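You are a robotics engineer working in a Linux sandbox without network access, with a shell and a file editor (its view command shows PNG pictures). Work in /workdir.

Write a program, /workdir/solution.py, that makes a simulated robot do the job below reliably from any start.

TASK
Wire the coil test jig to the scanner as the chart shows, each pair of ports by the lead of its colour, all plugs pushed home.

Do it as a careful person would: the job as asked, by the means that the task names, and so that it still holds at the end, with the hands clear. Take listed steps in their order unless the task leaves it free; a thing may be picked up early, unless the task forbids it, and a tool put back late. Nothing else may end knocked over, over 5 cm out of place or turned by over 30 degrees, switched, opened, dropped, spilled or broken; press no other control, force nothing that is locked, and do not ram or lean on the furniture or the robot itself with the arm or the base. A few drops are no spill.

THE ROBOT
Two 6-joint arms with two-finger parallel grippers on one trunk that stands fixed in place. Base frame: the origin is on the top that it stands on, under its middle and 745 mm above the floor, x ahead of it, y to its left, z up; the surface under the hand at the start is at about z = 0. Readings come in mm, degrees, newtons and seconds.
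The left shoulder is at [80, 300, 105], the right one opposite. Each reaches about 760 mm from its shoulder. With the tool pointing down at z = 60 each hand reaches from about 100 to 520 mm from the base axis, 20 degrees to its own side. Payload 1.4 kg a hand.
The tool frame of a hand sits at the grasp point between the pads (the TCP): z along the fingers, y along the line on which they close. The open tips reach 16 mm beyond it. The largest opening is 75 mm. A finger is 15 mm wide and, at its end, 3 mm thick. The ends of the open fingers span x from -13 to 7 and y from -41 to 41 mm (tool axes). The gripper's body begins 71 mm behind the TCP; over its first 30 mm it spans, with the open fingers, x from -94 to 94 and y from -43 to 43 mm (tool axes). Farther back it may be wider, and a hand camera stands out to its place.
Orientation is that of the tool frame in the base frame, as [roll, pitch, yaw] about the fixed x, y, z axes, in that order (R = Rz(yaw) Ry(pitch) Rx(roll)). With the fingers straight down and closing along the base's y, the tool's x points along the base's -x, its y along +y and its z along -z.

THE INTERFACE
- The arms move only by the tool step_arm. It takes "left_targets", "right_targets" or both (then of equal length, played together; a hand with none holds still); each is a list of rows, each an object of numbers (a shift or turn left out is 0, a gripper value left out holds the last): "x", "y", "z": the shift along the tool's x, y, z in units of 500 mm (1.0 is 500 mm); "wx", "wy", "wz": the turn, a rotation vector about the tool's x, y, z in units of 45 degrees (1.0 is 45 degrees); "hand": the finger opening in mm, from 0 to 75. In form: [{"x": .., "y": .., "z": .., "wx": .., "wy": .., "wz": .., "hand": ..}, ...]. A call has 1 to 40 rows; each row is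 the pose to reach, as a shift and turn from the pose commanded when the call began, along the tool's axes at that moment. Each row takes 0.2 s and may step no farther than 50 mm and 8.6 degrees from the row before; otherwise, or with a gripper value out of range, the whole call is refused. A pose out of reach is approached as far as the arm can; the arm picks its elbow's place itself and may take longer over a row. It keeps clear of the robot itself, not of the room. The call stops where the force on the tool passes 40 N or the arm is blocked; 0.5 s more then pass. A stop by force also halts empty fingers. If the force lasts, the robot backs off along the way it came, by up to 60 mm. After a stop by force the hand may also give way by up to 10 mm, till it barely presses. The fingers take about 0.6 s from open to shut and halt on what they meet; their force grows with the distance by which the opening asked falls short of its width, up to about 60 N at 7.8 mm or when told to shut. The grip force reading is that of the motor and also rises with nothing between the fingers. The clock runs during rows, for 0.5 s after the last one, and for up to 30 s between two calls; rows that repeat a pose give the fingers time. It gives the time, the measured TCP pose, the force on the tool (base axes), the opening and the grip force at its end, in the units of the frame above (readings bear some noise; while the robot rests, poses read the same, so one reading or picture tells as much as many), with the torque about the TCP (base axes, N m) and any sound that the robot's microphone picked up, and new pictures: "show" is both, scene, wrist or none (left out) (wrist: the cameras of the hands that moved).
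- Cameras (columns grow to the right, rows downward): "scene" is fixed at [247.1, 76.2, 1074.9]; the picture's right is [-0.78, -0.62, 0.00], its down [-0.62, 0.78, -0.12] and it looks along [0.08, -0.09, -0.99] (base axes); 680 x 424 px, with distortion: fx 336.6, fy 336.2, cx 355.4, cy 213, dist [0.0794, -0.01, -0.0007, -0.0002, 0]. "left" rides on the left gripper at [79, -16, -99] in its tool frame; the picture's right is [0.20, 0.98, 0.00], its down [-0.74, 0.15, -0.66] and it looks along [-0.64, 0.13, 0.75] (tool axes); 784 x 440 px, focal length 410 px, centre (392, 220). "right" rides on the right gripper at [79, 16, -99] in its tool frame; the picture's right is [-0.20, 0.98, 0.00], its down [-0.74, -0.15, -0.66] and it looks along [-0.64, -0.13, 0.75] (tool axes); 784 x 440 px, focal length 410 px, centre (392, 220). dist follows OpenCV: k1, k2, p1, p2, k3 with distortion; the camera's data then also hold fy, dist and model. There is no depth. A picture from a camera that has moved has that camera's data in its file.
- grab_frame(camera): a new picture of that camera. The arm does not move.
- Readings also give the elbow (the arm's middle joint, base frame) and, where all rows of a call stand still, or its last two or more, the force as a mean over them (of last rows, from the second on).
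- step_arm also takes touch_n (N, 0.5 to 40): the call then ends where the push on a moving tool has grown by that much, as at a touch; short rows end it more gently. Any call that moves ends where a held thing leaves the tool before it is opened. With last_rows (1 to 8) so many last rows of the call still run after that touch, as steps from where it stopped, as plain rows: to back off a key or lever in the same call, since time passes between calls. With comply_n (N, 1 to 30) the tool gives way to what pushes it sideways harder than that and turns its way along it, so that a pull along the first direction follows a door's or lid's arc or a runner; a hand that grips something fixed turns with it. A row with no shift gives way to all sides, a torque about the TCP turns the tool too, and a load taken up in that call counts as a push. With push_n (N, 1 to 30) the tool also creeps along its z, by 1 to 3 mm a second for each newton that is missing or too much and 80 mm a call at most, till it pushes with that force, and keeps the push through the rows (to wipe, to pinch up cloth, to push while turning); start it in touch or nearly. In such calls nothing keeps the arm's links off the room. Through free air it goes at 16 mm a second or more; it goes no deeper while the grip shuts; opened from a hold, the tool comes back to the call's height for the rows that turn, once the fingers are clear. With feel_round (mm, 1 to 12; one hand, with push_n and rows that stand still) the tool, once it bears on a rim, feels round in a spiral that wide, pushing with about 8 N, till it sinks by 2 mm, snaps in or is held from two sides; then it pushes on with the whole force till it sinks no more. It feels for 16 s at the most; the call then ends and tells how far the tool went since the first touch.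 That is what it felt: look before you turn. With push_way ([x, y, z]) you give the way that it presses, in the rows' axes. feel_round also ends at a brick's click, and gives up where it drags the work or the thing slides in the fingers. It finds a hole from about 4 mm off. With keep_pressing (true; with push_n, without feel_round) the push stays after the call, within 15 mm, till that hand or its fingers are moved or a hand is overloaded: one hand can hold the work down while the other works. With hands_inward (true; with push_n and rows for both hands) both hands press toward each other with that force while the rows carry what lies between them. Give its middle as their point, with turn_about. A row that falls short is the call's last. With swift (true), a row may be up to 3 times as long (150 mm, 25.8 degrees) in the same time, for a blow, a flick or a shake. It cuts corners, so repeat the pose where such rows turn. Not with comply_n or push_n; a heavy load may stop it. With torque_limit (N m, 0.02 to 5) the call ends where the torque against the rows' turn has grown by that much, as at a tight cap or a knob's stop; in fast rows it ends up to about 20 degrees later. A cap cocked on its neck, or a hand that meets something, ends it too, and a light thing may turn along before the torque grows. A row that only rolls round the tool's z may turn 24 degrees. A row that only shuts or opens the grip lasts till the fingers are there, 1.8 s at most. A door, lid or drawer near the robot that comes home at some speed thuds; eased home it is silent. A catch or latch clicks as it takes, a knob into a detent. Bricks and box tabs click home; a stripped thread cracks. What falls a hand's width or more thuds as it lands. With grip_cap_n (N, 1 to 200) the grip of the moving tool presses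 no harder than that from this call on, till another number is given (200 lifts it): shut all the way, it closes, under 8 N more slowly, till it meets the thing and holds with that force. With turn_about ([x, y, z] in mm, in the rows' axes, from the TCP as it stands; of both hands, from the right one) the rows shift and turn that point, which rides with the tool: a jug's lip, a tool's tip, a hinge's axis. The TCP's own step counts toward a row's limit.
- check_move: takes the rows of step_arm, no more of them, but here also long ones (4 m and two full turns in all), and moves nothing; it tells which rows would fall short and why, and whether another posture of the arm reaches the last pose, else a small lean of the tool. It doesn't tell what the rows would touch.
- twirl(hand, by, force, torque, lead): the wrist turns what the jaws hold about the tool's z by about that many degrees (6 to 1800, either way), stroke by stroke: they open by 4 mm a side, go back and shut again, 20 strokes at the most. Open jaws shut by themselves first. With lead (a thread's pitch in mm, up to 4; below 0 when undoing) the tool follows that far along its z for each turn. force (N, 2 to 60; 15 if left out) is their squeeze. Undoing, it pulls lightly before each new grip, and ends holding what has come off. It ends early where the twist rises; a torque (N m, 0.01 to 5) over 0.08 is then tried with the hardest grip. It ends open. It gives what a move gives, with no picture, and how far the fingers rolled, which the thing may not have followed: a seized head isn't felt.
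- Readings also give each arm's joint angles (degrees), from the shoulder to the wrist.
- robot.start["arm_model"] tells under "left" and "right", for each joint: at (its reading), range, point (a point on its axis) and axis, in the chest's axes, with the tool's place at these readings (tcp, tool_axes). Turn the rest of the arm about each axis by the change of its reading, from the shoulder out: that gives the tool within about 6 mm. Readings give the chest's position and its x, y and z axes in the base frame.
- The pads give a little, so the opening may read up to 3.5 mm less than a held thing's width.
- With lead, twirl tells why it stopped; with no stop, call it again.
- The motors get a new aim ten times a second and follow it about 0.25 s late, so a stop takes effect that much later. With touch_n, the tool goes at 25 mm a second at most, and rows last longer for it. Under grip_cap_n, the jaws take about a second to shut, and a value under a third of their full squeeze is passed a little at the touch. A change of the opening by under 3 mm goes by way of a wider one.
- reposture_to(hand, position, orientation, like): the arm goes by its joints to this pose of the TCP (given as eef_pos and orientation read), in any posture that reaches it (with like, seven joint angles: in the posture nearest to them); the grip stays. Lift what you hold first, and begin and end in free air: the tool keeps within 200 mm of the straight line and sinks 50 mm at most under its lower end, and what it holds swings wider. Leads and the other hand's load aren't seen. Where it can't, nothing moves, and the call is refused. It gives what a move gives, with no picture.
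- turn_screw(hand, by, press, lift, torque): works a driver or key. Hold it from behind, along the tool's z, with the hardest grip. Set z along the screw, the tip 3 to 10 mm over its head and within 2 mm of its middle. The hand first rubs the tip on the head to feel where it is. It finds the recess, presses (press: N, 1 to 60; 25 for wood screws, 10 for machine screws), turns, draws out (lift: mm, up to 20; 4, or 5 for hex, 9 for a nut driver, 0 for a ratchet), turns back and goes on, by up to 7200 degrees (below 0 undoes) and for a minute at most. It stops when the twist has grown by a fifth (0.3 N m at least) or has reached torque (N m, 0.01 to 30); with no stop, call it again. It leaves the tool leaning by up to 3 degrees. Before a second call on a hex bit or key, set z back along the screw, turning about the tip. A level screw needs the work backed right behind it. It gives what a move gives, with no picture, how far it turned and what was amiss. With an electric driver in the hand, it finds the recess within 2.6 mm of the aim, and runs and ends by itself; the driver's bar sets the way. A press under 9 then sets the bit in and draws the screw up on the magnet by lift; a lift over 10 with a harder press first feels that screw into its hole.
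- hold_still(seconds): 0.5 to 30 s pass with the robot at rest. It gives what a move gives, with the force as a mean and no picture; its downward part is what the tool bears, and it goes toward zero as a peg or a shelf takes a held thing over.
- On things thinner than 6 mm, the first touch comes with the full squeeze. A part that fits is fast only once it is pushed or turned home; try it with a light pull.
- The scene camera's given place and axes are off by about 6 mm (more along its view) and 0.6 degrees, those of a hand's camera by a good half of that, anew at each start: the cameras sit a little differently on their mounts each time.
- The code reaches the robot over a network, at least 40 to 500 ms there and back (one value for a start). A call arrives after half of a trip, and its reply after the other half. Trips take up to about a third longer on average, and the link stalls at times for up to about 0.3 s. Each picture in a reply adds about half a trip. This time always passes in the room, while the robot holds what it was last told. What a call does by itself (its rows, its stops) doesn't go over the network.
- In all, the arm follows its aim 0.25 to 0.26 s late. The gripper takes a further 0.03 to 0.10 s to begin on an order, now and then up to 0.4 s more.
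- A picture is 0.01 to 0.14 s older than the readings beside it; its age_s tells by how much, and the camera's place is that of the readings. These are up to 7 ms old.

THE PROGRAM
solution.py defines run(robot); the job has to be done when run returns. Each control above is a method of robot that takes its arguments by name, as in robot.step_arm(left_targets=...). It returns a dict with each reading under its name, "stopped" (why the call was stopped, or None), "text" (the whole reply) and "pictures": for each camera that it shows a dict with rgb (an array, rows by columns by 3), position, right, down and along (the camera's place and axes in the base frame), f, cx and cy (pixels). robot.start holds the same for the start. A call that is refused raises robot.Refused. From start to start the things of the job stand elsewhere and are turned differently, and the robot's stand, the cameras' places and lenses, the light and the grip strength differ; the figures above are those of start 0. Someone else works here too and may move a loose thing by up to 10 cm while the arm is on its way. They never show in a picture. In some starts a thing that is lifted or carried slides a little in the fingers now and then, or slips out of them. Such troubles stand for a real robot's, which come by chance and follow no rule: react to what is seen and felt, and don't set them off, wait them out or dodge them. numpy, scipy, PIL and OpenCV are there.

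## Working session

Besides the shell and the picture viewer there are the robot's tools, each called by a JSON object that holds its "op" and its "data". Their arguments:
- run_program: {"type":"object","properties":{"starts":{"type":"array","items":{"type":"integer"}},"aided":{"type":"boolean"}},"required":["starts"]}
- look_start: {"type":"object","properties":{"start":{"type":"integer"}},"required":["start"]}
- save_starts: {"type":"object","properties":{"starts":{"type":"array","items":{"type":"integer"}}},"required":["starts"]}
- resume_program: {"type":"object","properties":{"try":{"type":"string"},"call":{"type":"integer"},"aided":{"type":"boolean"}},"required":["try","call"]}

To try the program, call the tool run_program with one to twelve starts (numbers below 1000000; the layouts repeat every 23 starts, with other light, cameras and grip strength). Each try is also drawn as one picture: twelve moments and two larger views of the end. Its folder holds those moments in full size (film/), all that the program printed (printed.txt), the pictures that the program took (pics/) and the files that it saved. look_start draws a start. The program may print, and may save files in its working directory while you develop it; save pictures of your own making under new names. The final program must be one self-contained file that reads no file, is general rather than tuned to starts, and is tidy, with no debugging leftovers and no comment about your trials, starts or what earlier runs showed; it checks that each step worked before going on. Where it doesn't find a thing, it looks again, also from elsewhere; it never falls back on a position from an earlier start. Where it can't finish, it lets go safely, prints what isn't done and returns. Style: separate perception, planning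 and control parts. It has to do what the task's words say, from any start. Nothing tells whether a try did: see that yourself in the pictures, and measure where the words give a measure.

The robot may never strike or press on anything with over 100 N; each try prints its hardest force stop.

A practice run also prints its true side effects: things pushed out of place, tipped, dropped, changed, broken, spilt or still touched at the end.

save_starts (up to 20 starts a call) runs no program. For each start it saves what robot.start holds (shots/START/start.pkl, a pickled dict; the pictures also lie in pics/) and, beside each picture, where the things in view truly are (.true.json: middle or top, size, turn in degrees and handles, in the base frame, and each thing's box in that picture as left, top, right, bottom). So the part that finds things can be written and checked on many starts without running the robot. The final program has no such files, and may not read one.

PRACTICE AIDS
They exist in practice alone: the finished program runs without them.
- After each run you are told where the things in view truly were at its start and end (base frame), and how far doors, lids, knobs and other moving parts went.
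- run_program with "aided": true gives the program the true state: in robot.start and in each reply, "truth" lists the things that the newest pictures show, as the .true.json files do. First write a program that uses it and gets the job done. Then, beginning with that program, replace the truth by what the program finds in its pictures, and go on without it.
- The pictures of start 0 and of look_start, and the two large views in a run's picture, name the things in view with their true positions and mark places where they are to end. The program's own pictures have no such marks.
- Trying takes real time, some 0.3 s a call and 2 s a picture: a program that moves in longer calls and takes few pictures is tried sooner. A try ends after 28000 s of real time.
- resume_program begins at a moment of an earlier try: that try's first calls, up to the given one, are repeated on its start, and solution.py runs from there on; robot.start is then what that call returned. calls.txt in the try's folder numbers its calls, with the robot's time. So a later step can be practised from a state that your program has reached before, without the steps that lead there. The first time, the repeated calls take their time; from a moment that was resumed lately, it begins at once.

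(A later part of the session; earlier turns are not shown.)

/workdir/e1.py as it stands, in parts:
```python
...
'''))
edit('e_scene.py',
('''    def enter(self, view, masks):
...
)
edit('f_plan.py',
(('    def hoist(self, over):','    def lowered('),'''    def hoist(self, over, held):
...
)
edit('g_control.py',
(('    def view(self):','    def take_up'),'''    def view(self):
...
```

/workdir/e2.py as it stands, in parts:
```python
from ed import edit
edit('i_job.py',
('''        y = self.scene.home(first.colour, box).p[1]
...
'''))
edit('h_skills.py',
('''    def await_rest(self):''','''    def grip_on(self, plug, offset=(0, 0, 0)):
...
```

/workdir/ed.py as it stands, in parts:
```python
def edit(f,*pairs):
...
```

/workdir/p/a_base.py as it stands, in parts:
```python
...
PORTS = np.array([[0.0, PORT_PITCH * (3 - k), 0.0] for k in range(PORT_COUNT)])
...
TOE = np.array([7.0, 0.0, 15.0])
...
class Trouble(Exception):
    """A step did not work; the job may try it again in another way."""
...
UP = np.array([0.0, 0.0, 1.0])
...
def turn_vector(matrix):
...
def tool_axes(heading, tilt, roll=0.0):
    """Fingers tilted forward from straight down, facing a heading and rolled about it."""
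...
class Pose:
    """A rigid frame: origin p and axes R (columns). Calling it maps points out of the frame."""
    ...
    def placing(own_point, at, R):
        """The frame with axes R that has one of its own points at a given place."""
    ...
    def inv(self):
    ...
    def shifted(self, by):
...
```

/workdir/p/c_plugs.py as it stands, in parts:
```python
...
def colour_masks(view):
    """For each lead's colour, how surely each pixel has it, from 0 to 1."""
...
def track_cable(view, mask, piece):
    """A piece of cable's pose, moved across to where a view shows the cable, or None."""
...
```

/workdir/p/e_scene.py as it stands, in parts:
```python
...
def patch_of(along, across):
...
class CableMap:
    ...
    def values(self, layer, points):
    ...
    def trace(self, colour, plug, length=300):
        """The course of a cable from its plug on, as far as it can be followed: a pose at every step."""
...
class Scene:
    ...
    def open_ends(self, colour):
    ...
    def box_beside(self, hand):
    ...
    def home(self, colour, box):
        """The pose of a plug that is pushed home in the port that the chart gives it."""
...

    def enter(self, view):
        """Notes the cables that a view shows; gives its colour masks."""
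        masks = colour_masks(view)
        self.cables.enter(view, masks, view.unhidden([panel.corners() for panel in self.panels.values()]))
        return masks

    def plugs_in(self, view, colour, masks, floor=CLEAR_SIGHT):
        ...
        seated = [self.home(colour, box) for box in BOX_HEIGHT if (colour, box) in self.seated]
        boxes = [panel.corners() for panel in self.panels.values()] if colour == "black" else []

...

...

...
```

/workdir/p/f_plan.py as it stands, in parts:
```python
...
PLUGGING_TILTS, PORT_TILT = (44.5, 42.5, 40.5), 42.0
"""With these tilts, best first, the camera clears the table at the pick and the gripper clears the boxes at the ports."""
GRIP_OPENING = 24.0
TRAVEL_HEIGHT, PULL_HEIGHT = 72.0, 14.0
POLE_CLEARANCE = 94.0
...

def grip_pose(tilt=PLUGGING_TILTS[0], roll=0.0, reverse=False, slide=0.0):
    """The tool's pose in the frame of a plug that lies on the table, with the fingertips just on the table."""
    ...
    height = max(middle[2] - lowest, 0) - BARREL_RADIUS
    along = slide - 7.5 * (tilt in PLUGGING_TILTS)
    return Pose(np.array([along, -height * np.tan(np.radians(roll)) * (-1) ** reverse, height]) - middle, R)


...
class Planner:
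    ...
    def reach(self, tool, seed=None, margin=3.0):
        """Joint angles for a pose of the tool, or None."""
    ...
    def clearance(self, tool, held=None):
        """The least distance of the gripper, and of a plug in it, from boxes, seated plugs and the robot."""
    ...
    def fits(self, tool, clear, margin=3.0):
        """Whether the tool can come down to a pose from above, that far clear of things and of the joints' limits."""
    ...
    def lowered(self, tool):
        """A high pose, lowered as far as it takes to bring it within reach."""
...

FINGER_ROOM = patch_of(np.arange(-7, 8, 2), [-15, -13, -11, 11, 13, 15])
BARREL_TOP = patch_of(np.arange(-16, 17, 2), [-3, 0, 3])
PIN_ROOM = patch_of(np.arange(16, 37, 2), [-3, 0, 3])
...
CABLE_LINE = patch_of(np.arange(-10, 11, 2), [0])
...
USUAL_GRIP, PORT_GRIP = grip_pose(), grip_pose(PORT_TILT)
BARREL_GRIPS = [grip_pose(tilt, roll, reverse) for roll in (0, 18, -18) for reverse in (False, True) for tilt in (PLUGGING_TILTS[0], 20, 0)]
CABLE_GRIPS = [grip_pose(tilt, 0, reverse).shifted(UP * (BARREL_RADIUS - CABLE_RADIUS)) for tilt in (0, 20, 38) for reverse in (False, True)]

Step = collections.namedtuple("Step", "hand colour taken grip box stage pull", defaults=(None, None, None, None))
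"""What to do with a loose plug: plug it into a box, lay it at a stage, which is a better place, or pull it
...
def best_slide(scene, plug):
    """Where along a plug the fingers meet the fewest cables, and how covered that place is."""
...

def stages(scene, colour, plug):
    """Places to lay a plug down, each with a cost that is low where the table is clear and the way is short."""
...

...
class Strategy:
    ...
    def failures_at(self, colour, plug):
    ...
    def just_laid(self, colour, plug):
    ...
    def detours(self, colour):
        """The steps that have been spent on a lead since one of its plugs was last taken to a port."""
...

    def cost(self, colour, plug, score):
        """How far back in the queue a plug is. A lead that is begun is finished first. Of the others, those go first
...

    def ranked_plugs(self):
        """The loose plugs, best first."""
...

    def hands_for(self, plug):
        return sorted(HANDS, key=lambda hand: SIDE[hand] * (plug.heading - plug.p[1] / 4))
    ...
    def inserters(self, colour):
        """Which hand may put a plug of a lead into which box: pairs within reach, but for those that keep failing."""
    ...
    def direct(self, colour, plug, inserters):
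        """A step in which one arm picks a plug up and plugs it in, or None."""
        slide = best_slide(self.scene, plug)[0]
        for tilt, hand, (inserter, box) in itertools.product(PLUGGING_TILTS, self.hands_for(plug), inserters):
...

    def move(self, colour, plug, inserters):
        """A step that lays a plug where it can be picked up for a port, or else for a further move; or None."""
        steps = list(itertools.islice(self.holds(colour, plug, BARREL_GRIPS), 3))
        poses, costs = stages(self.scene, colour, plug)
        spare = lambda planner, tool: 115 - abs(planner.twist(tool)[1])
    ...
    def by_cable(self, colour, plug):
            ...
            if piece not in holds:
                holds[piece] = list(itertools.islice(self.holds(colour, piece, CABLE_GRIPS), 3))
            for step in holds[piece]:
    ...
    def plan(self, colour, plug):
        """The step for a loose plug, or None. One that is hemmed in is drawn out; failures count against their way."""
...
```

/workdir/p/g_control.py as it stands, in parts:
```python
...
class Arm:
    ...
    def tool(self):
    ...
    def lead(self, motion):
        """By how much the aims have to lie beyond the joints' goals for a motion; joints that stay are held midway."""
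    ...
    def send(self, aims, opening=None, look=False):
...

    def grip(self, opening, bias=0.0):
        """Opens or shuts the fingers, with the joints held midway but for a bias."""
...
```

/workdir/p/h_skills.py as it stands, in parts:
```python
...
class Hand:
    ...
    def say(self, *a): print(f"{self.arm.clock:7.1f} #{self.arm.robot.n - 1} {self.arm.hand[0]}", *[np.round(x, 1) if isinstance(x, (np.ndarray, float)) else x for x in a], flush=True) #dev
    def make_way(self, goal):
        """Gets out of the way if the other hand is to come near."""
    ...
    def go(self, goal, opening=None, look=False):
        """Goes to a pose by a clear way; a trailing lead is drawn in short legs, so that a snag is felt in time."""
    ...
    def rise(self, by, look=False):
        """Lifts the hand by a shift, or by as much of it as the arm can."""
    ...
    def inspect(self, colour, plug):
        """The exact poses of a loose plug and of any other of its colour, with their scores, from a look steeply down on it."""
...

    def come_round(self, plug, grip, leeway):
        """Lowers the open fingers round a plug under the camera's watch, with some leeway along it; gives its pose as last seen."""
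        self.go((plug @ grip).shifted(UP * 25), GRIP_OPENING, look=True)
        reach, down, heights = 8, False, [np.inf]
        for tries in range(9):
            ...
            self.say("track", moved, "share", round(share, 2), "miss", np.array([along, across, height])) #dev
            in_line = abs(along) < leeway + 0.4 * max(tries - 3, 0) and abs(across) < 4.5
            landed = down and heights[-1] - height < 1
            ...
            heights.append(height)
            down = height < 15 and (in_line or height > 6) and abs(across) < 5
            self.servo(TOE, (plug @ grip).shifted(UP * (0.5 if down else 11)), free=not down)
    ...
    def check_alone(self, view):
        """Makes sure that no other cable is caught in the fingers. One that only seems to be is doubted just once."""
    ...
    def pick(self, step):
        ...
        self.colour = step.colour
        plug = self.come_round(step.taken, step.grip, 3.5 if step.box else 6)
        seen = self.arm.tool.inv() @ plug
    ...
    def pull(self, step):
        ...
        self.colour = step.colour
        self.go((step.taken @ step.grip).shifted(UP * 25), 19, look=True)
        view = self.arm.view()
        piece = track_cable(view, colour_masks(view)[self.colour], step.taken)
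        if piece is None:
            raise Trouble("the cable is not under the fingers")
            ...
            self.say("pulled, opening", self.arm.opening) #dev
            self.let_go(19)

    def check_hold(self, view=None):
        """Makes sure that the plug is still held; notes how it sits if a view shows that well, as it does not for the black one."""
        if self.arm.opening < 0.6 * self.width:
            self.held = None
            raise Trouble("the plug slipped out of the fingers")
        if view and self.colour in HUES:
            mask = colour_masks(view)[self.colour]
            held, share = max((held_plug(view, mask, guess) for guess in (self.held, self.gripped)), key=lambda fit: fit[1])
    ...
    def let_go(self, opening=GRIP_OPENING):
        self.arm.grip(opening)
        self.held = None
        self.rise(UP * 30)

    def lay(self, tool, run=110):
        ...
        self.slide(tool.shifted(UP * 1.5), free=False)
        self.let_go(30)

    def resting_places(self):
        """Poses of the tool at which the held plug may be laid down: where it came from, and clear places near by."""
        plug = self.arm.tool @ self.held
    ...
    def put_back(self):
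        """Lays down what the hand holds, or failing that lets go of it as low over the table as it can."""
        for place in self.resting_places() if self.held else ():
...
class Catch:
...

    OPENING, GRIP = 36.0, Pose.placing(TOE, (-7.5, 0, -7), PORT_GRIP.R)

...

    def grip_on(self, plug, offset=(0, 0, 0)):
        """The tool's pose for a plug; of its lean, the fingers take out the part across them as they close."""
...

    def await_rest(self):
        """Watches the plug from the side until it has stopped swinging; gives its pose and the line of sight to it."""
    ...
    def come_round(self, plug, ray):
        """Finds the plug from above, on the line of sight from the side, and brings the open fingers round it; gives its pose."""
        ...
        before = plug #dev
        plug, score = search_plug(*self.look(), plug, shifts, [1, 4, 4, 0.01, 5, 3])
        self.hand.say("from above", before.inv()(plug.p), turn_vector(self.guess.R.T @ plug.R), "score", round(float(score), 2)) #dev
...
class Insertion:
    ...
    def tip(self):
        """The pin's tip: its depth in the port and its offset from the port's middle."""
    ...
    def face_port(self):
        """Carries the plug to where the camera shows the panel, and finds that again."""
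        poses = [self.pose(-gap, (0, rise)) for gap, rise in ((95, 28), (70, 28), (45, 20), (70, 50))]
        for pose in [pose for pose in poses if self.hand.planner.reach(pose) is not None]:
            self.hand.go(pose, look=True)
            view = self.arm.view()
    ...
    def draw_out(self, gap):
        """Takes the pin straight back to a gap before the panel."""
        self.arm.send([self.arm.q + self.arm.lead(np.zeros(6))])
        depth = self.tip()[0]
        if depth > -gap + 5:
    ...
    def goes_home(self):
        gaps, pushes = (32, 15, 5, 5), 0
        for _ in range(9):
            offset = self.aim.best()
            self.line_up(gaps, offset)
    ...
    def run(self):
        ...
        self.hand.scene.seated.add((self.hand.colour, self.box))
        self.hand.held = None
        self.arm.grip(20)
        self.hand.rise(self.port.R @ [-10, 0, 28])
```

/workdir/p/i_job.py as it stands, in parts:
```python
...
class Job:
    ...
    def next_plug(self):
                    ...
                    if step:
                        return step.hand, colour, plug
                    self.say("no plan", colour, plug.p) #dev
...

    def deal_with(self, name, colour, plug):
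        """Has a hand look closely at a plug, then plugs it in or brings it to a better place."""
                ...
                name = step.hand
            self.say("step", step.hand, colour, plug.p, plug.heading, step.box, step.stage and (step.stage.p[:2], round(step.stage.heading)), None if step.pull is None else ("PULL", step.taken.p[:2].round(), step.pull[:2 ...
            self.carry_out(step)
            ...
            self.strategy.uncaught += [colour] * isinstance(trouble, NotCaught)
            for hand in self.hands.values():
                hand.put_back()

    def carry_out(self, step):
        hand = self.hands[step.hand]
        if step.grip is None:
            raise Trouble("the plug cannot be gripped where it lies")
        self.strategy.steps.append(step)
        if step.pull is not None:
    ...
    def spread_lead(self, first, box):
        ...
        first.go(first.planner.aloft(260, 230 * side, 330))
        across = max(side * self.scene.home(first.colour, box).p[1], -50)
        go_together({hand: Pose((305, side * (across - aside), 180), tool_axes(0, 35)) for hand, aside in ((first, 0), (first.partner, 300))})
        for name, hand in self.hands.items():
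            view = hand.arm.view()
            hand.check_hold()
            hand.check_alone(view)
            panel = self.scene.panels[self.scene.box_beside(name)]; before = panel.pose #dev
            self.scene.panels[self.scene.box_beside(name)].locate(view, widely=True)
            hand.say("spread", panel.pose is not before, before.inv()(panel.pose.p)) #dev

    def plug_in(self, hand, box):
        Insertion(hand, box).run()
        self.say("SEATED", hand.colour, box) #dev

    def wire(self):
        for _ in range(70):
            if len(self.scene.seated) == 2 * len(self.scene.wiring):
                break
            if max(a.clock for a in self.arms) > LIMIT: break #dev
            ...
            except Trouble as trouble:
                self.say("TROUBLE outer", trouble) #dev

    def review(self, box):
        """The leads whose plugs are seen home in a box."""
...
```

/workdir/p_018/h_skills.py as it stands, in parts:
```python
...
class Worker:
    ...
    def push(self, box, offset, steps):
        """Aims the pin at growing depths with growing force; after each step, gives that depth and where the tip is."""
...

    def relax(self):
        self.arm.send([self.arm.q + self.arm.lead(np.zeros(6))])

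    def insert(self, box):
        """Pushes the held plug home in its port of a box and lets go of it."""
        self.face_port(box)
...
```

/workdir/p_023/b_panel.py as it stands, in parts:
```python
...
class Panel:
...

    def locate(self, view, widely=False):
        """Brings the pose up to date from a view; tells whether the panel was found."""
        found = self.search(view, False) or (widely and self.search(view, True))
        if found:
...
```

View /workdir/v/a.png

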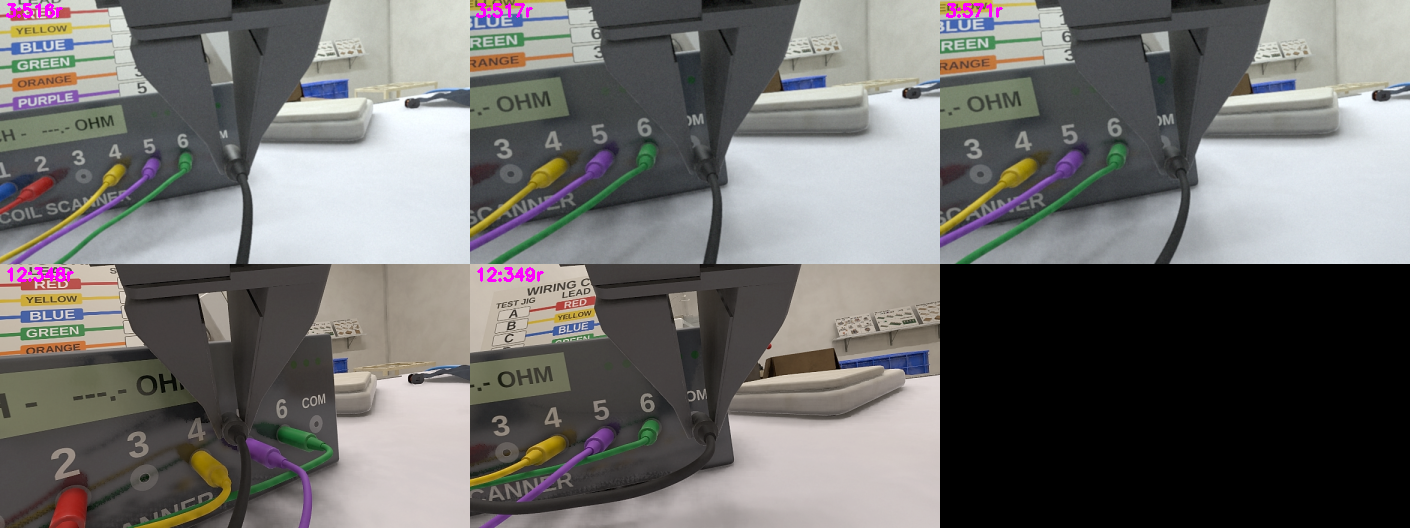

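```bash
cd /workdir; export OMP_NUM_THREADS=1; python evo.py 024_start1 '0:8' .66; cp v/a.png v/b.png; python evo.py 024_start16 '0:12' .66; grep loose runs/024_start1/dev.txt | head -7 | cut -c1-330
```

```text
   57.6 #14 l loose red(255,-87,93;0.88)(283,-84,93;0.87) ora(239,29,-98;0.87)(267,27,-96;0.86) yel(398,-210,108;0.95)(371,-219,108;0.92) gre(358,-19,-107;0.80)(385,-28,-107;0.78) blu(153,-63,-63;0.94)(179,-50,-64;0.94) pur(312,88,-86;0.84)(336,73,-90;0.83) bla(292,-170,81;0.84)(264,-166,81;0.80) missing []
  198.1 #86 l loose red(255,-81,90;0.88)(282,-87,90;0.85) ora(240,29,-98;0.86)(289,23,-105;0.85) gre(360,-16,-105;0.79)(387,-25,-105;0.78) blu(154,-62,-63;0.94)(179,-50,-64;0.93) pur(334,71,-93;0.78)(311,88,-86;0.56) bla(290,-170,82;0.85)(264,-167,81;0.79) missing []
  363.9 #172 l loose red(273,-177,73;0.91)(236,-196,88;0.89) ora(240,29,-98;0.85)(289,23,-104;0.82) gre(385,-29,-107;0.79)(360,-18,-104;0.78) blu(153,-62,-63;0.94)(178,-50,-64;0.93) pur(334,71,-92;0.75)(312,89,-86;0.57) missing []
  515.9 #254 l loose ora(240,29,-97;0.86)(289,23,-103;0.81) gre(360,-17,-104;0.79)(387,-26,-105;0.76) blu(180,-49,-64;0.94)(155,-62,-63;0.94) pur(334,72,-93;0.80)(312,89,-86;0.52) missing []
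  710.8 #370 l loose gre(385,-29,-108;0.81)(357,-23,-109;0.68) blu(180,-50,-64;0.94)(154,-63,-63;0.93) pur(285,61,-96;0.79)(366,70,-50;0.66) missing []
  725.2 #374 l loose gre(384,-30,-107;0.77)(357,-22,-108;0.70) blu(179,-50,-64;0.93)(154,-62,-63;0.93) pur(285,62,-97;0.79)(362,77,-54;0.63) missing []
  872.4 #443 l loose gre(384,-29,-108;0.75)(356,-22,-108;0.67) blu(154,-62,-63;0.93)(179,-50,-64;0.93) missing []
```

View /workdir/v/b.png

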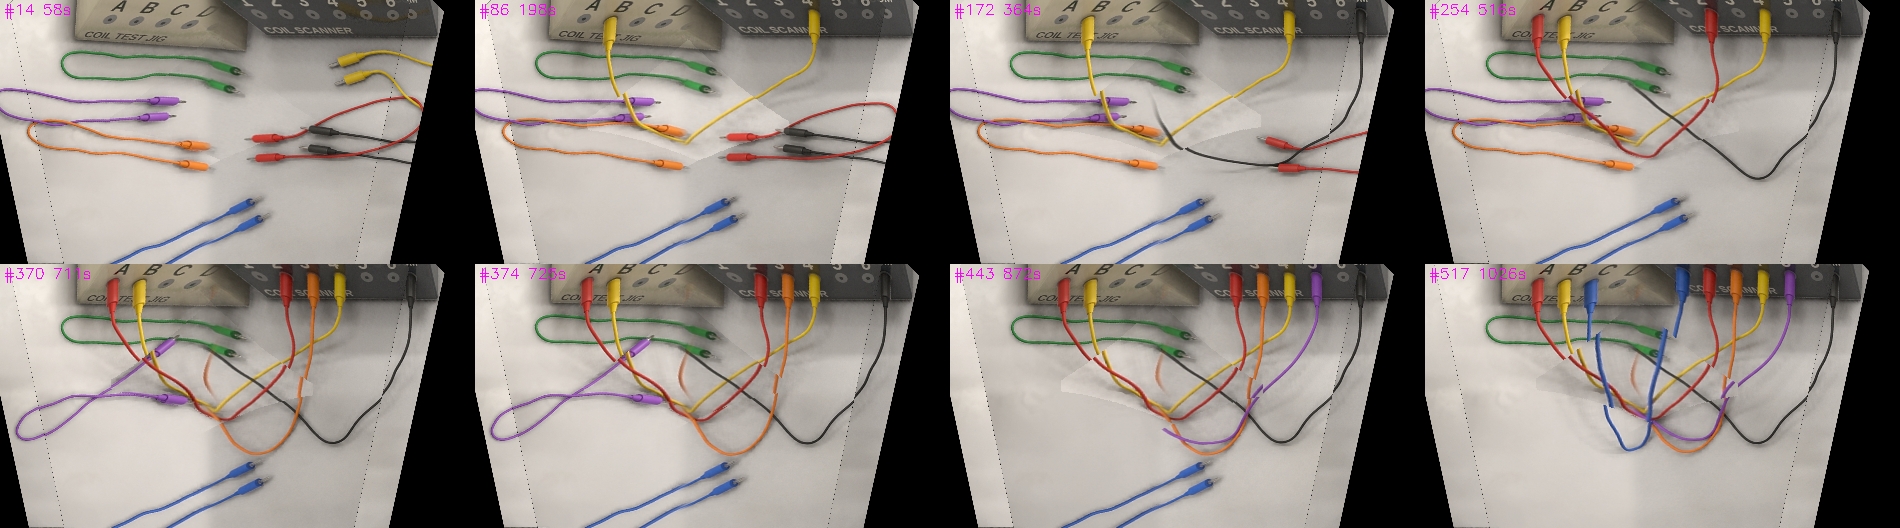

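View /workdir/v/a.png

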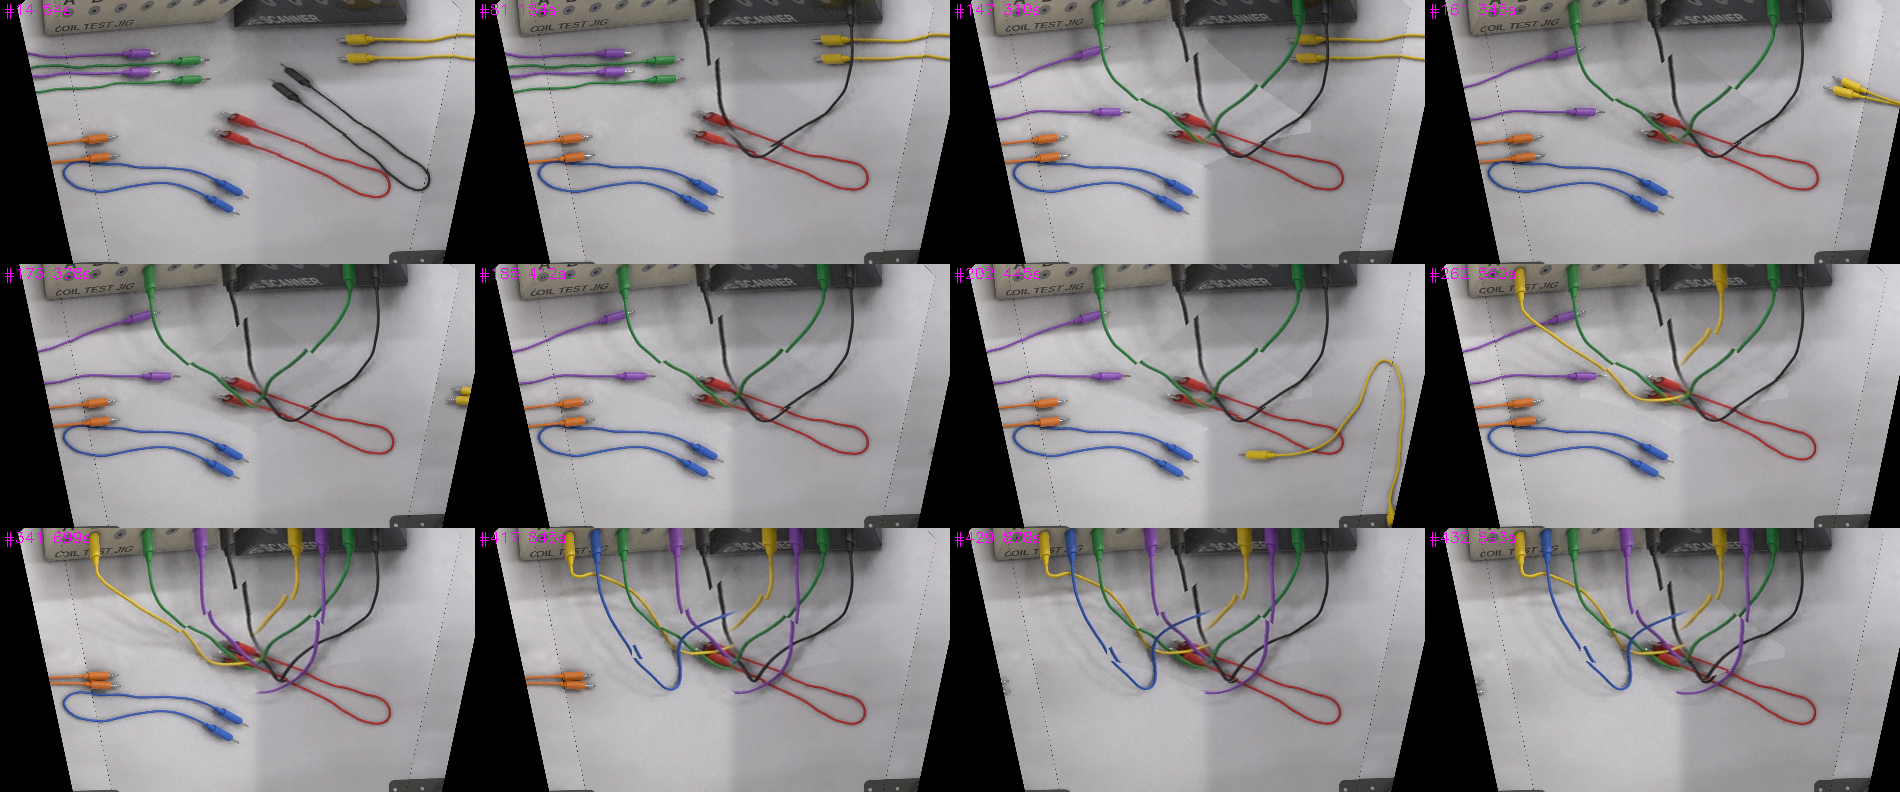

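```bash
cd /workdir; export OMP_NUM_THREADS=1; awk '$1>=607 && $1<=704' runs/024_start1/dev.txt | sed -E 's/ +/ /g' | cut -c1-110 | grep -v "push -1.5\|push 1 0\|held\|push 9.5"; python pv.py .6 3 0 024_start1:518,519,520,304,367,368
```

```text
 607.6 #297 l SEATED orange jig
 615.3 #299 r panel [-1.5 1.9 0.9] [ 0.1 -0.1 0. ]
 618.2 #300 r line 32 tip [-33.1 2. 2.8] lean [0.2 0.2 0.5] found
 620.2 #301 r line 15 tip [-17.3 -0.8 -0.3] lean [ 0.2 -1.5 0.1] found
 622.1 #302 r line 5 tip [-10.4 -0.2 -4. ] lean [ 0. -2.1 0.3] found
 624.0 #303 r line 5 tip [-6.1 0.6 -0.7] lean [ 0.3 -3.1 0.4] found
 629.3 #308 r push 3.5 0 0 [-0.9 1. -2.1] F [-5.6 -0.7 -1.7] lean [ 0.7 -2.1 1.5] 10.8 
 630.3 #309 r push 6.5 1.5 0 [-0.5 0.5 -1.8] F [-7.6 -0.4 -2.9] lean [ 0.8 -1.6 1.7] 10.8 
 631.3 #310 r MISSED [0. 0.] False
 633.1 #311 r line 13 tip [-11.5 -2.2 -1.3] lean [ 0.2 0.1 -0.4] found
 635.0 #312 r line 5 tip [-8.8 -1.2 0.7] lean [-0. -0.5 0.3] found
 636.9 #313 r line 5 tip [-8.8 -1.2 0.8] lean [-0. -0.5 0.3] found
 644.4 #320 r push 3.5 0 0 [-0.7 -2.1 -1.8] F [-4.6 -3.3 -1.7] lean [-0.6 0.8 0.9] 10.8 
 645.4 #321 r push 6.5 1.5 0 [-0.3 -2.4 -1.8] F [-8.4 -2.3 -1.6] lean [-1. 1.4 0.7] 10.8 
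 646.6 #322 r MISSED [-1. 0.5] False
 648.4 #323 r line 13 tip [-14. -1.5 0.1] lean [ 0. 0.8 -0.2] found
 650.3 #324 r line 5 tip [-6.8 0.7 1.8] lean [ 0.1 -0.7 0.1] found
 657.7 #331 r push 3.5 0 0 [-1.7 1.8 0.7] F [-7.5 0.4 2.3] lean [1.3 0.8 1.9] 10.8 
 658.9 #332 r push 6.5 1.5 0 [-1.2 0.1 -2.3] F [-8.5 0. 0.7] lean [1.1 1.3 1.8] 10.8 
 658.9 #332 r MISSED [-0.5 1. ] False
 660.6 #333 r line 13 tip [-11.3 -0.9 -0.8] lean [ 0.1 -0.6 -0.1] found
 662.6 #334 r line 5 tip [-8.1 0.2 1.7] lean [ 0.3 -1.5 0.1] found
 664.4 #335 r line 5 tip [-8. 0. 1.7] lean [-0.2 -1.5 0.6] found
 671.8 #342 r push 3.5 0 0 [-0.9 -3.1 -2.3] F [-5.7 -3.4 -0.7] lean [-1.3 0. 0.7] 10.8 
 672.8 #343 r push 6.5 1.5 0 [-0.6 -3.7 -2. ] F [-7.2 -4.2 -1.9] lean [-1.6 0.6 0.8] 10.8 
 672.8 #343 r MISSED [-0.5 1. ] False
 674.4 #344 r line 13 tip [-13.2 -0.2 -1.4] lean [-0.1 0.3 0.2] found
 676.3 #345 r line 5 tip [-7.9 -1.4 0.7] lean [ 0.9 -0.2 0.7] found
 683.6 #352 r push 3.5 0 0 [-1.1 1.4 -0.8] F [-5. 1.1 2. ] lean [1.2 1.2 1.7] 10.8 
 684.5 #353 r push 6.5 1.5 0 [-0.4 0.8 -0.9] F [-8.5 0. 1.6] lean [1.4 1.3 1.9] 10.8 
 685.6 #354 r MISSED [-0.5 1. ] False
 687.4 #355 r line 13 tip [-10.9 -2.8 2.1] lean [ 0.5 -0.4 -0.3] found
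 689.3 #356 r line 5 tip [-7.2 -1.4 0.2] lean [ 0.2 -0.8 0.3] found
 694.7 #361 r push 3.5 0 0 [ 1.7 -1.3 -0.2] F [-4.2 -2.1 -2.7] lean [ 0.2 -0.5 0.7] 10.8 
 695.9 #362 r push 6.5 1.5 0 [ 4.8 -2.1 -0.2] F [-5.8 -1.4 -2.9] lean [-0.1 -0. 0.5] 10.8 
 697.0 #363 r push 7.8 4.0 0 [ 9.5 -2.4 0. ] F [-5.4 -1. -1.2] lean [ 0.2 -0. 0.2] 10.8 
 698.0 #364 r push 12.5 6.5 0 [13.1 -2.6 0.2] F [-11. -1.3 -1.2] lean [ 0.1 -0.2 -0. ] 10.8 
 699.0 #365 r push 16.1 9.0 0 [14.8 -2.9 0.3] F [-14.6 -2.1 -0.7] lean [ 0.1 -0.2 -0.1] 10.8 
 700.0 #366 r push 17.8 9.0 0 [18. -2.9 0.6] F [-11. 0.4 -1.5] lean [ 0.1 -0.2 -0.3] 10.8 snap
 703.8 #368 r SEATED orange scanner
```

View /workdir/v/a.png

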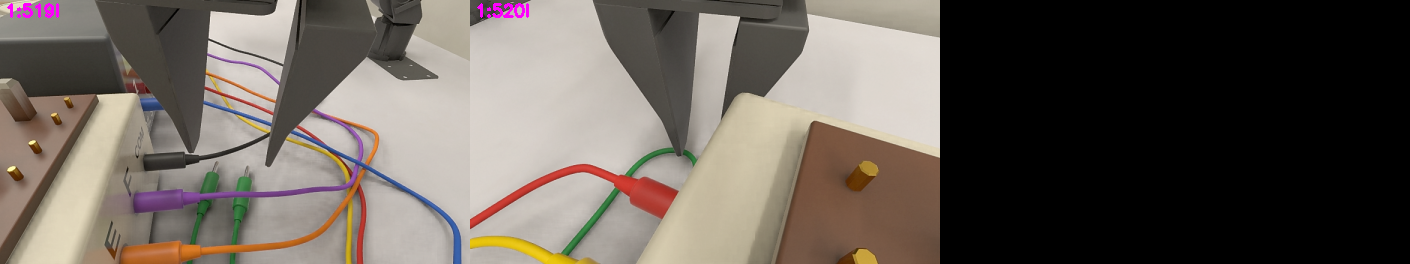

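```bash
cd /workdir; export OMP_NUM_THREADS=1; cat > e3.py <<'EOF'
from ed import edit
edit('b_panel.py',
('''    def locate(self, view, widely=False):''','''    def confirm(self, view):
        """Like follow, for a panel that has not moved; then a little of its lettering will do."""
        points, pixels = self.match_marks(view, self.pose, 5)
        if len(points) < 3:
            return None
        pose, misses = self.fit(view, points, pixels, freedom=(2.5, 4, 2, 0.3, 0.3, 0.7))
        return (pose, points, pixels) if np.count_nonzero(points[misses < 1.2, 2]) >= 3 else None

    def locate(self, view, widely=False):'''),
('found = self.search(view, False) or (widely','found = self.search(view, False) or self.confirm(view) or (widely'))
edit('e_scene.py',
('''    def enter(self, view):''','''    def under_roof(self, points):
        """How far points lie within the strip of table that the seated plugs and their cables come to roof over."""
        x, y, _ = np.vstack([panel.pose(PORTS) for panel in self.panels.values()]).T
        return np.min([points[:, 0] - x.mean() + 130, points[:, 1] - y.min() + 40, y.max() + 40 - points[:, 1]], axis=0)

    def boxes(self):
        return [panel.corners() for panel in self.panels.values()]

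    def enter(self, view):'''),
('view.unhidden([panel.corners() for panel in self.panels.values()])','view.unhidden(self.boxes())'),
('boxes = [panel.corners() for panel in self.panels.values()] if colour == "black" else []','boxes = self.boxes() if colour == "black" else []'),
)
edit('f_plan.py',
('GRIP_OPENING = 24.0\n','GRIP_OPENING, WEDGE_OPENING, CABLE_OPENING = 24.0, 20.0, 19.0\n'),
('reverse=False, slide=0.0):','reverse=False):'),
('along = slide - 7.5 * (tilt in PLUGGING_TILTS)','along = -7.5 * (tilt in PLUGGING_TILTS)'),
('''FINGER_ROOM = patch_of(np.arange(-7, 8, 2), [-15, -13, -11, 11, 13, 15])
''','''FINGER_ROOM = patch_of(np.arange(-13, 2, 2), [-15, -13, -11, 11, 13, 15])
WEDGE_ROOMS = patch_of(np.arange(-13, 2, 2), [-9, -7]), patch_of(np.arange(-13, 2, 2), [11, 14, 17, 20])
'''),
(('Step = collections','def stages('),'''Step = collections.namedtuple("Step", "hand colour taken grip opening box stage pull", defaults=(None,) * 5)
"""What to do with a loose plug: plug it into a box, lay it at a stage, which is a better place, or pull it
along by its cable. Taken is the pose of the plug or of the piece of cable, and grip the tool's pose on that."""


def finger_place(scene, colour, plug):
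    """Where the fingers meet the least at a plug: how covered that place is, its shift from the usual one and the opening.
    If something lies close on one side, the finger there goes down along the barrel and wedges in between."""
    cover, options = scene.cables.cover, []
    for slide in (0, -2, 2):
        place = plug @ Pose((slide, 0, 0))
        options.append((cover(place(FINGER_ROOM)[None])[0] + 0.03 * abs(slide), [slide, 0, 0], GRIP_OPENING))
        for side in (1, -1):
            tight, wide = (place(room * [1, side, 1])[None] for room in WEDGE_ROOMS)
            covered = 0.5 * cover(tight, but=colour)[0] + 0.6 * cover(wide)[0]
            options.append((covered + 0.17 + 0.03 * abs(slide), [slide, 4.5 * side, 0], WEDGE_OPENING))
    return min(options, key=lambda option: option[0])


def crowding(scene, colour, plug):
    """How much other things lie over and beside a plug; from 1 on, the fingers cannot take it alone."""
    return max(scene.cables.cover(plug(BARREL_TOP)[None], but=colour)[0] / 0.07, finger_place(scene, colour, plug)[0] / 0.3)


'''),
(('    def cost(self','    def hands_for'),'''    def urgency(self, colour):
        """How soon a lead should be dealt with. One that is begun is finished first. Of the others, those go first
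        that lie near the boxes, lest the finished ones cover them, and above all those that would be shut in."""
        plugs = [plug for plug, _ in self.scene.loose[colour]]
        course = np.array([piece.p for plug in plugs for piece in self.scene.cables.trace(colour, plug, 230)])
        shut_in = np.clip(1 + self.scene.under_roof(course).min() / 50, 0, 1)
        begun = len(self.scene.open_ends(colour)) == 1 or any(step.colour == colour for step in self.steps[-1:])
        setbacks = sum(step.colour == colour for step, _ in self.failed) / 3 + max(len(self.detours(colour)) - 3, 0)
        return max(plug.p[0] for plug in plugs) / 100 + 2.5 * shut_in + 0.3 * (colour == "black") + 4 * begun - setbacks

    def effort(self, colour, plug, score):
        """How hard a plug is to take."""
        crowd = crowding(self.scene, colour, plug)
        return (0.5 * min(crowd, 1) + 0.5 * (crowd > 1) + 0.5 * (not self.direct(colour, plug, self.inserters(colour))) + plug.p[0] / 500
                + len(self.failures_at(colour, plug)) / 2 - 3 * self.just_laid(colour, plug) + 4 * max(0.7 - score, 0))

    def ranked_plugs(self):
        """The loose plugs, best first."""
        urgency = {colour: self.urgency(colour) for colour, found in self.scene.loose.items() if found}
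        plugs = [(self.effort(colour, *item) - urgency[colour], colour, item[0]) for colour in urgency for item in self.scene.loose[colour]]
        self.rank = [(c[:3], int(p.p[0]), round(float(urgency[c]), 1), round(float(k + urgency[c]), 1)) for k, c, p in sorted(plugs, key=lambda item: item[0])] #dev
        return [item[1:] for item in sorted(plugs, key=lambda item: item[0])]

'''),
(('        slide = best_slide(','    def move('),'''        _, shift, opening = finger_place(self.scene, colour, plug)
        for tilt, hand, (inserter, box) in itertools.product(PLUGGING_TILTS, self.hands_for(plug), inserters):
            grip = grip_pose(tilt).shifted(shift)
            if hand == inserter and self.planners[hand].fits(plug @ grip, 4.0):
                return Step(hand, colour, plug, grip, opening, box=box)
        return None

    def holds(self, colour, taken, grips, opening):
        """Up to three steps, as yet without an aim, in which a hand takes a thing with one of some grips."""
        steps = (Step(hand, colour, taken, grip, opening) for grip in grips for hand in self.hands_for(taken))
        return list(itertools.islice((step for step in steps if self.planners[step.hand].fits(taken @ step.grip, 4.0)), 3))

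'''),
('''        steps = list(itertools.islice(self.holds(colour, plug, BARREL_GRIPS), 3))
''','''        _, shift, opening = finger_place(self.scene, colour, plug)
        steps = self.holds(colour, plug, [grip.shifted(shift) for grip in BARREL_GRIPS], opening)
'''),
('list(itertools.islice(self.holds(colour, piece, CABLE_GRIPS), 3))','self.holds(colour, piece, CABLE_GRIPS, CABLE_OPENING)'),
)
edit('h_skills.py',
('''    def come_round(self, plug, grip, leeway):
        """Lowers the open fingers round a plug under the camera's watch, with some leeway along it; gives its pose as last seen."""
        self.go((plug @ grip).shifted(UP * 25), GRIP_OPENING, look=True)
''','''    def come_round(self, step):
        """Lowers the open fingers round a plug under the camera's watch; gives its pose as last seen."""
        plug, grip, leeway = step.taken, step.grip, np.array([3.5 if step.box else 6, step.opening / 2 - 7.5])
        self.go((plug @ grip).shifted(UP * 25), step.opening, look=True)
'''),
('in_line = abs(along) < leeway + 0.4 * max(tries - 3, 0) and abs(across) < 4.5','in_line = np.all(np.abs([along, across]) < leeway + np.array([0.4, 0.15]) * max(tries - 3, 0))'),
('down = height < 15 and (in_line or height > 6) and abs(across) < 5','down = height < 15 and (in_line or height > 6) and abs(across) < leeway[1] + 0.5'),
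('self.come_round(step.taken, step.grip, 3.5 if step.box else 6)','self.come_round(step)'),
('''        self.go((step.taken @ step.grip).shifted(UP * 25), 19, look=True)
        view = self.arm.view()
        piece = track_cable(view, colour_masks(view)[self.colour], step.taken)
''','''        self.go((step.taken @ step.grip).shifted(UP * 25), step.opening, look=True)
        view = self.arm.view()
        in_sight = sample(view.unhidden(self.scene.boxes()), view.pixels(step.taken(CABLE_LINE))).mean() > 0.4
        piece = track_cable(view, colour_masks(view)[self.colour], step.taken) if in_sight else step.taken
'''),
('self.let_go(19)','self.let_go(step.opening)'),
('''            self.let_go(30)


def go_together''','''        if self.held or self.arm.tool(TOE)[2] < TRAVEL_HEIGHT - 12:
            with contextlib.suppress(Trouble):
                self.let_go()


def go_together'''),
('''or failing that lets go of it as low over the table as it can."""''','''or failing that lets go of it as low over the table as it can; ends clear of the table."""'''),
('''        self.arm.grip(opening)
        self.held = None
        self.rise(UP * 30)
''','''        self.held = None
        self.arm.grip(opening)
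        self.rise(UP * 30)
'''),
('Pose.placing(TOE, (-7.5, 0, -7), PORT_GRIP.R)','Pose.placing(TOE, (-8.5, 0, -7), USUAL_GRIP.R)'),
(('    def grip_on(','    def await_rest'),'''    def grip_on(self, plug, offset):
        """The tool's pose for a plug. It may lean to the side, which the fingers take out as they close."""
        return Pose(plug.p, self.guess.R) @ Pose(offset) @ self.GRIP

'''),
('[1, 4, 4, 0.01, 5, 3]','[1, 4, 4, 0.01, 0.5, 2]'),
('''        poses = [self.pose(-gap, (0, rise)) for gap, rise in ((95, 28), (70, 28), (45, 20), (70, 50))]
        for pose in [pose for pose in poses if self.hand.planner.reach(pose) is not None]:
''','''        poses = [self.pose(-gap, (0, rise)) for gap, rise in ((95, 28), (70, 28), (45, 20), (70, 50), (32, 12))]
        for pose in [pose for pose in poses if self.hand.planner.reach(pose) is not None and self.hand.planner.clearance(pose) > 8]:
'''),
('for _ in range(9):\n            offset','for _ in range(12):\n            offset'),
('''        self.arm.send([self.arm.q + self.arm.lead(np.zeros(6))])
        depth = self.tip()[0]''','''        self.arm.relax()
        depth = self.tip()[0]'''),
('''        self.hand.held = None
        self.arm.grip(20)
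''','''        self.hand.held = None
        self.arm.relax()
        self.arm.grip(20)
'''),
)
edit('g_control.py',
('''    def grip(self, opening''','''    def relax(self):
        """Takes back any push."""
        self.send([self.q + self.lead(np.zeros(6))])

    def grip(self, opening'''))
edit('i_job.py',
('return step.hand, colour, plug','self.say("rank", self.strategy.rank[:6]) #dev\n                        return plug, step'),
(('    def deal_with(','            self.say("step"'),'''    def deal_with(self, plug, step):
        """Has a hand look closely at a plug and plans anew, then plugs it in or brings it to a better place."""
        colour = step.colour
        try:
            for looked in (False, True):
                hand = self.hands[step.hand]
                for seen in self.strategy.by_effort(colour, hand.inspect(colour, plug), plug):
                    better = self.strategy.plan(colour, seen)
                    if better:
                        plug, step = seen, better
                        break
                if step.hand == hand.arm.hand or looked:
                    break
                hand.make_way(plug)
'''),
('step.grip and step.grip.p','step.grip.p, step.opening'),
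('''        if step.grip is None:
            raise Trouble("the plug cannot be gripped where it lies")
''',''),
(('        across = max(side','    def plug_in'),'''        across = max(side * self.scene.home(first.colour, box).p[1], -50)
        for x, tilt in ((305, 35), (255, 22)):
            go_together({hand: hand.planner.lowered(Pose((x, side * (across - aside), 180), tool_axes(0, tilt)))
                         for hand, aside in ((first, 0), (first.partner, 300))})
            if all([self.finds_box(hand) for hand in self.hands.values()]):
                break

    def finds_box(self, hand):
        """Checks what a hand holds; tells whether its camera shows the box on its side."""
        view = hand.arm.view()
        hand.check_hold()
        hand.check_alone(view)
        panel = self.scene.panels[self.scene.box_beside(hand.arm.hand)]; before = panel.pose #dev
        found = self.scene.panels[self.scene.box_beside(hand.arm.hand)].locate(view, widely=True)
        hand.say("spread", found, before.inv()(panel.pose.p)) #dev
        return found

'''),
('''                self.say("TROUBLE outer", trouble) #dev
''','''                self.say("TROUBLE outer", trouble) #dev
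                self.clear_hands()
'''),
('''            for hand in self.hands.values():
                hand.put_back()
''','''            self.clear_hands()

    def clear_hands(self):
        for hand in self.hands.values():
            hand.put_back()
'''),
)
edit('f_plan.py',
('''    def ranked_plugs(self):''','''    def by_effort(self, colour, found, expected):
        """Plugs of a lead that a close look has found, the easiest first; the one that was expected counts for a little more."""
        return [plug for plug, _ in sorted(found, key=lambda item: self.effort(colour, *item) + np.linalg.norm(item[0].p - expected.p) / 200)]

    def ranked_plugs(self):'''))
EOF
python e3.py && python build.py dev LIMIT=1500 && python lint.py
cat > t30.py <<'EOF'
from replay import *
from i_job import *
for run,a,b,h in (('024_start3',516,517,'right'),('024_start3',570,571,'right'),('024_start3',626,627,'right'),('024_start12',348,349,'right')):
    V,M,P,L=calibrated(run,[a,b]); p=P['scanner']; print(p.locate(V[a,h],True)); b0=p.pose
    print(len(p.match_marks(V[b,h],p.pose,5)[0]),p.locate(V[b,h]),b0.inv()(p.pose.p),turn_vector(b0.R.T@p.pose.R),b0.inv()(p.pose(PORTS[6]))-PORTS[6])
print([m[0][1:].tolist() for m in p.marks])
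save('a',grid([np.repeat(P[k].face.grey[...,None],3,2).astype(np.uint8) for k in P],1))
EOF
python t30.py
```

```text
2199 lines
unknown attrs {'grab_frame', 'Refused', 'hold_still', 'reposture_to', 'step_arm'}
unused ['GLIMPSE']
True
4 True [-0.14  1.01 -0.11] [-0.02 -0.1   0.14] [ 0.11  1.01 -0.08]
True
4 True [-0.19  2.04 -0.15] [ 0.06 -0.14  0.24] [ 0.23  2.04 -0.25]
True
4 True [ 0.22  0.87 -0.2 ] [ 0.06 -0.14  0.17] [ 0.53  0.87 -0.3 ]
True
4 True [-0.95  0.05 -0.55] [ 0.35 -0.02  0.36] [-0.31  0.06 -1.17]
[[102.0, 19.5], [68.0, 19.5], [34.0, 19.5], [0.0, 19.5], [-34.0, 19.5], [-68.0, 19.5], [-102.0, 19.5], [102.0, 0.0], [68.0, 0.0], [34.0, 0.0], [0.0, 0.0], [-34.0, 0.0], [-68.0, 0.0], [-102.0, 0.0], [110.0, -27.0], [93.0, -27.0], [76.0, -27.0], [59.0, -27.0], [42.0, -27.0], [25.0, -27.0], [8.0, -27.0], [-9.0, -27.0]]
```

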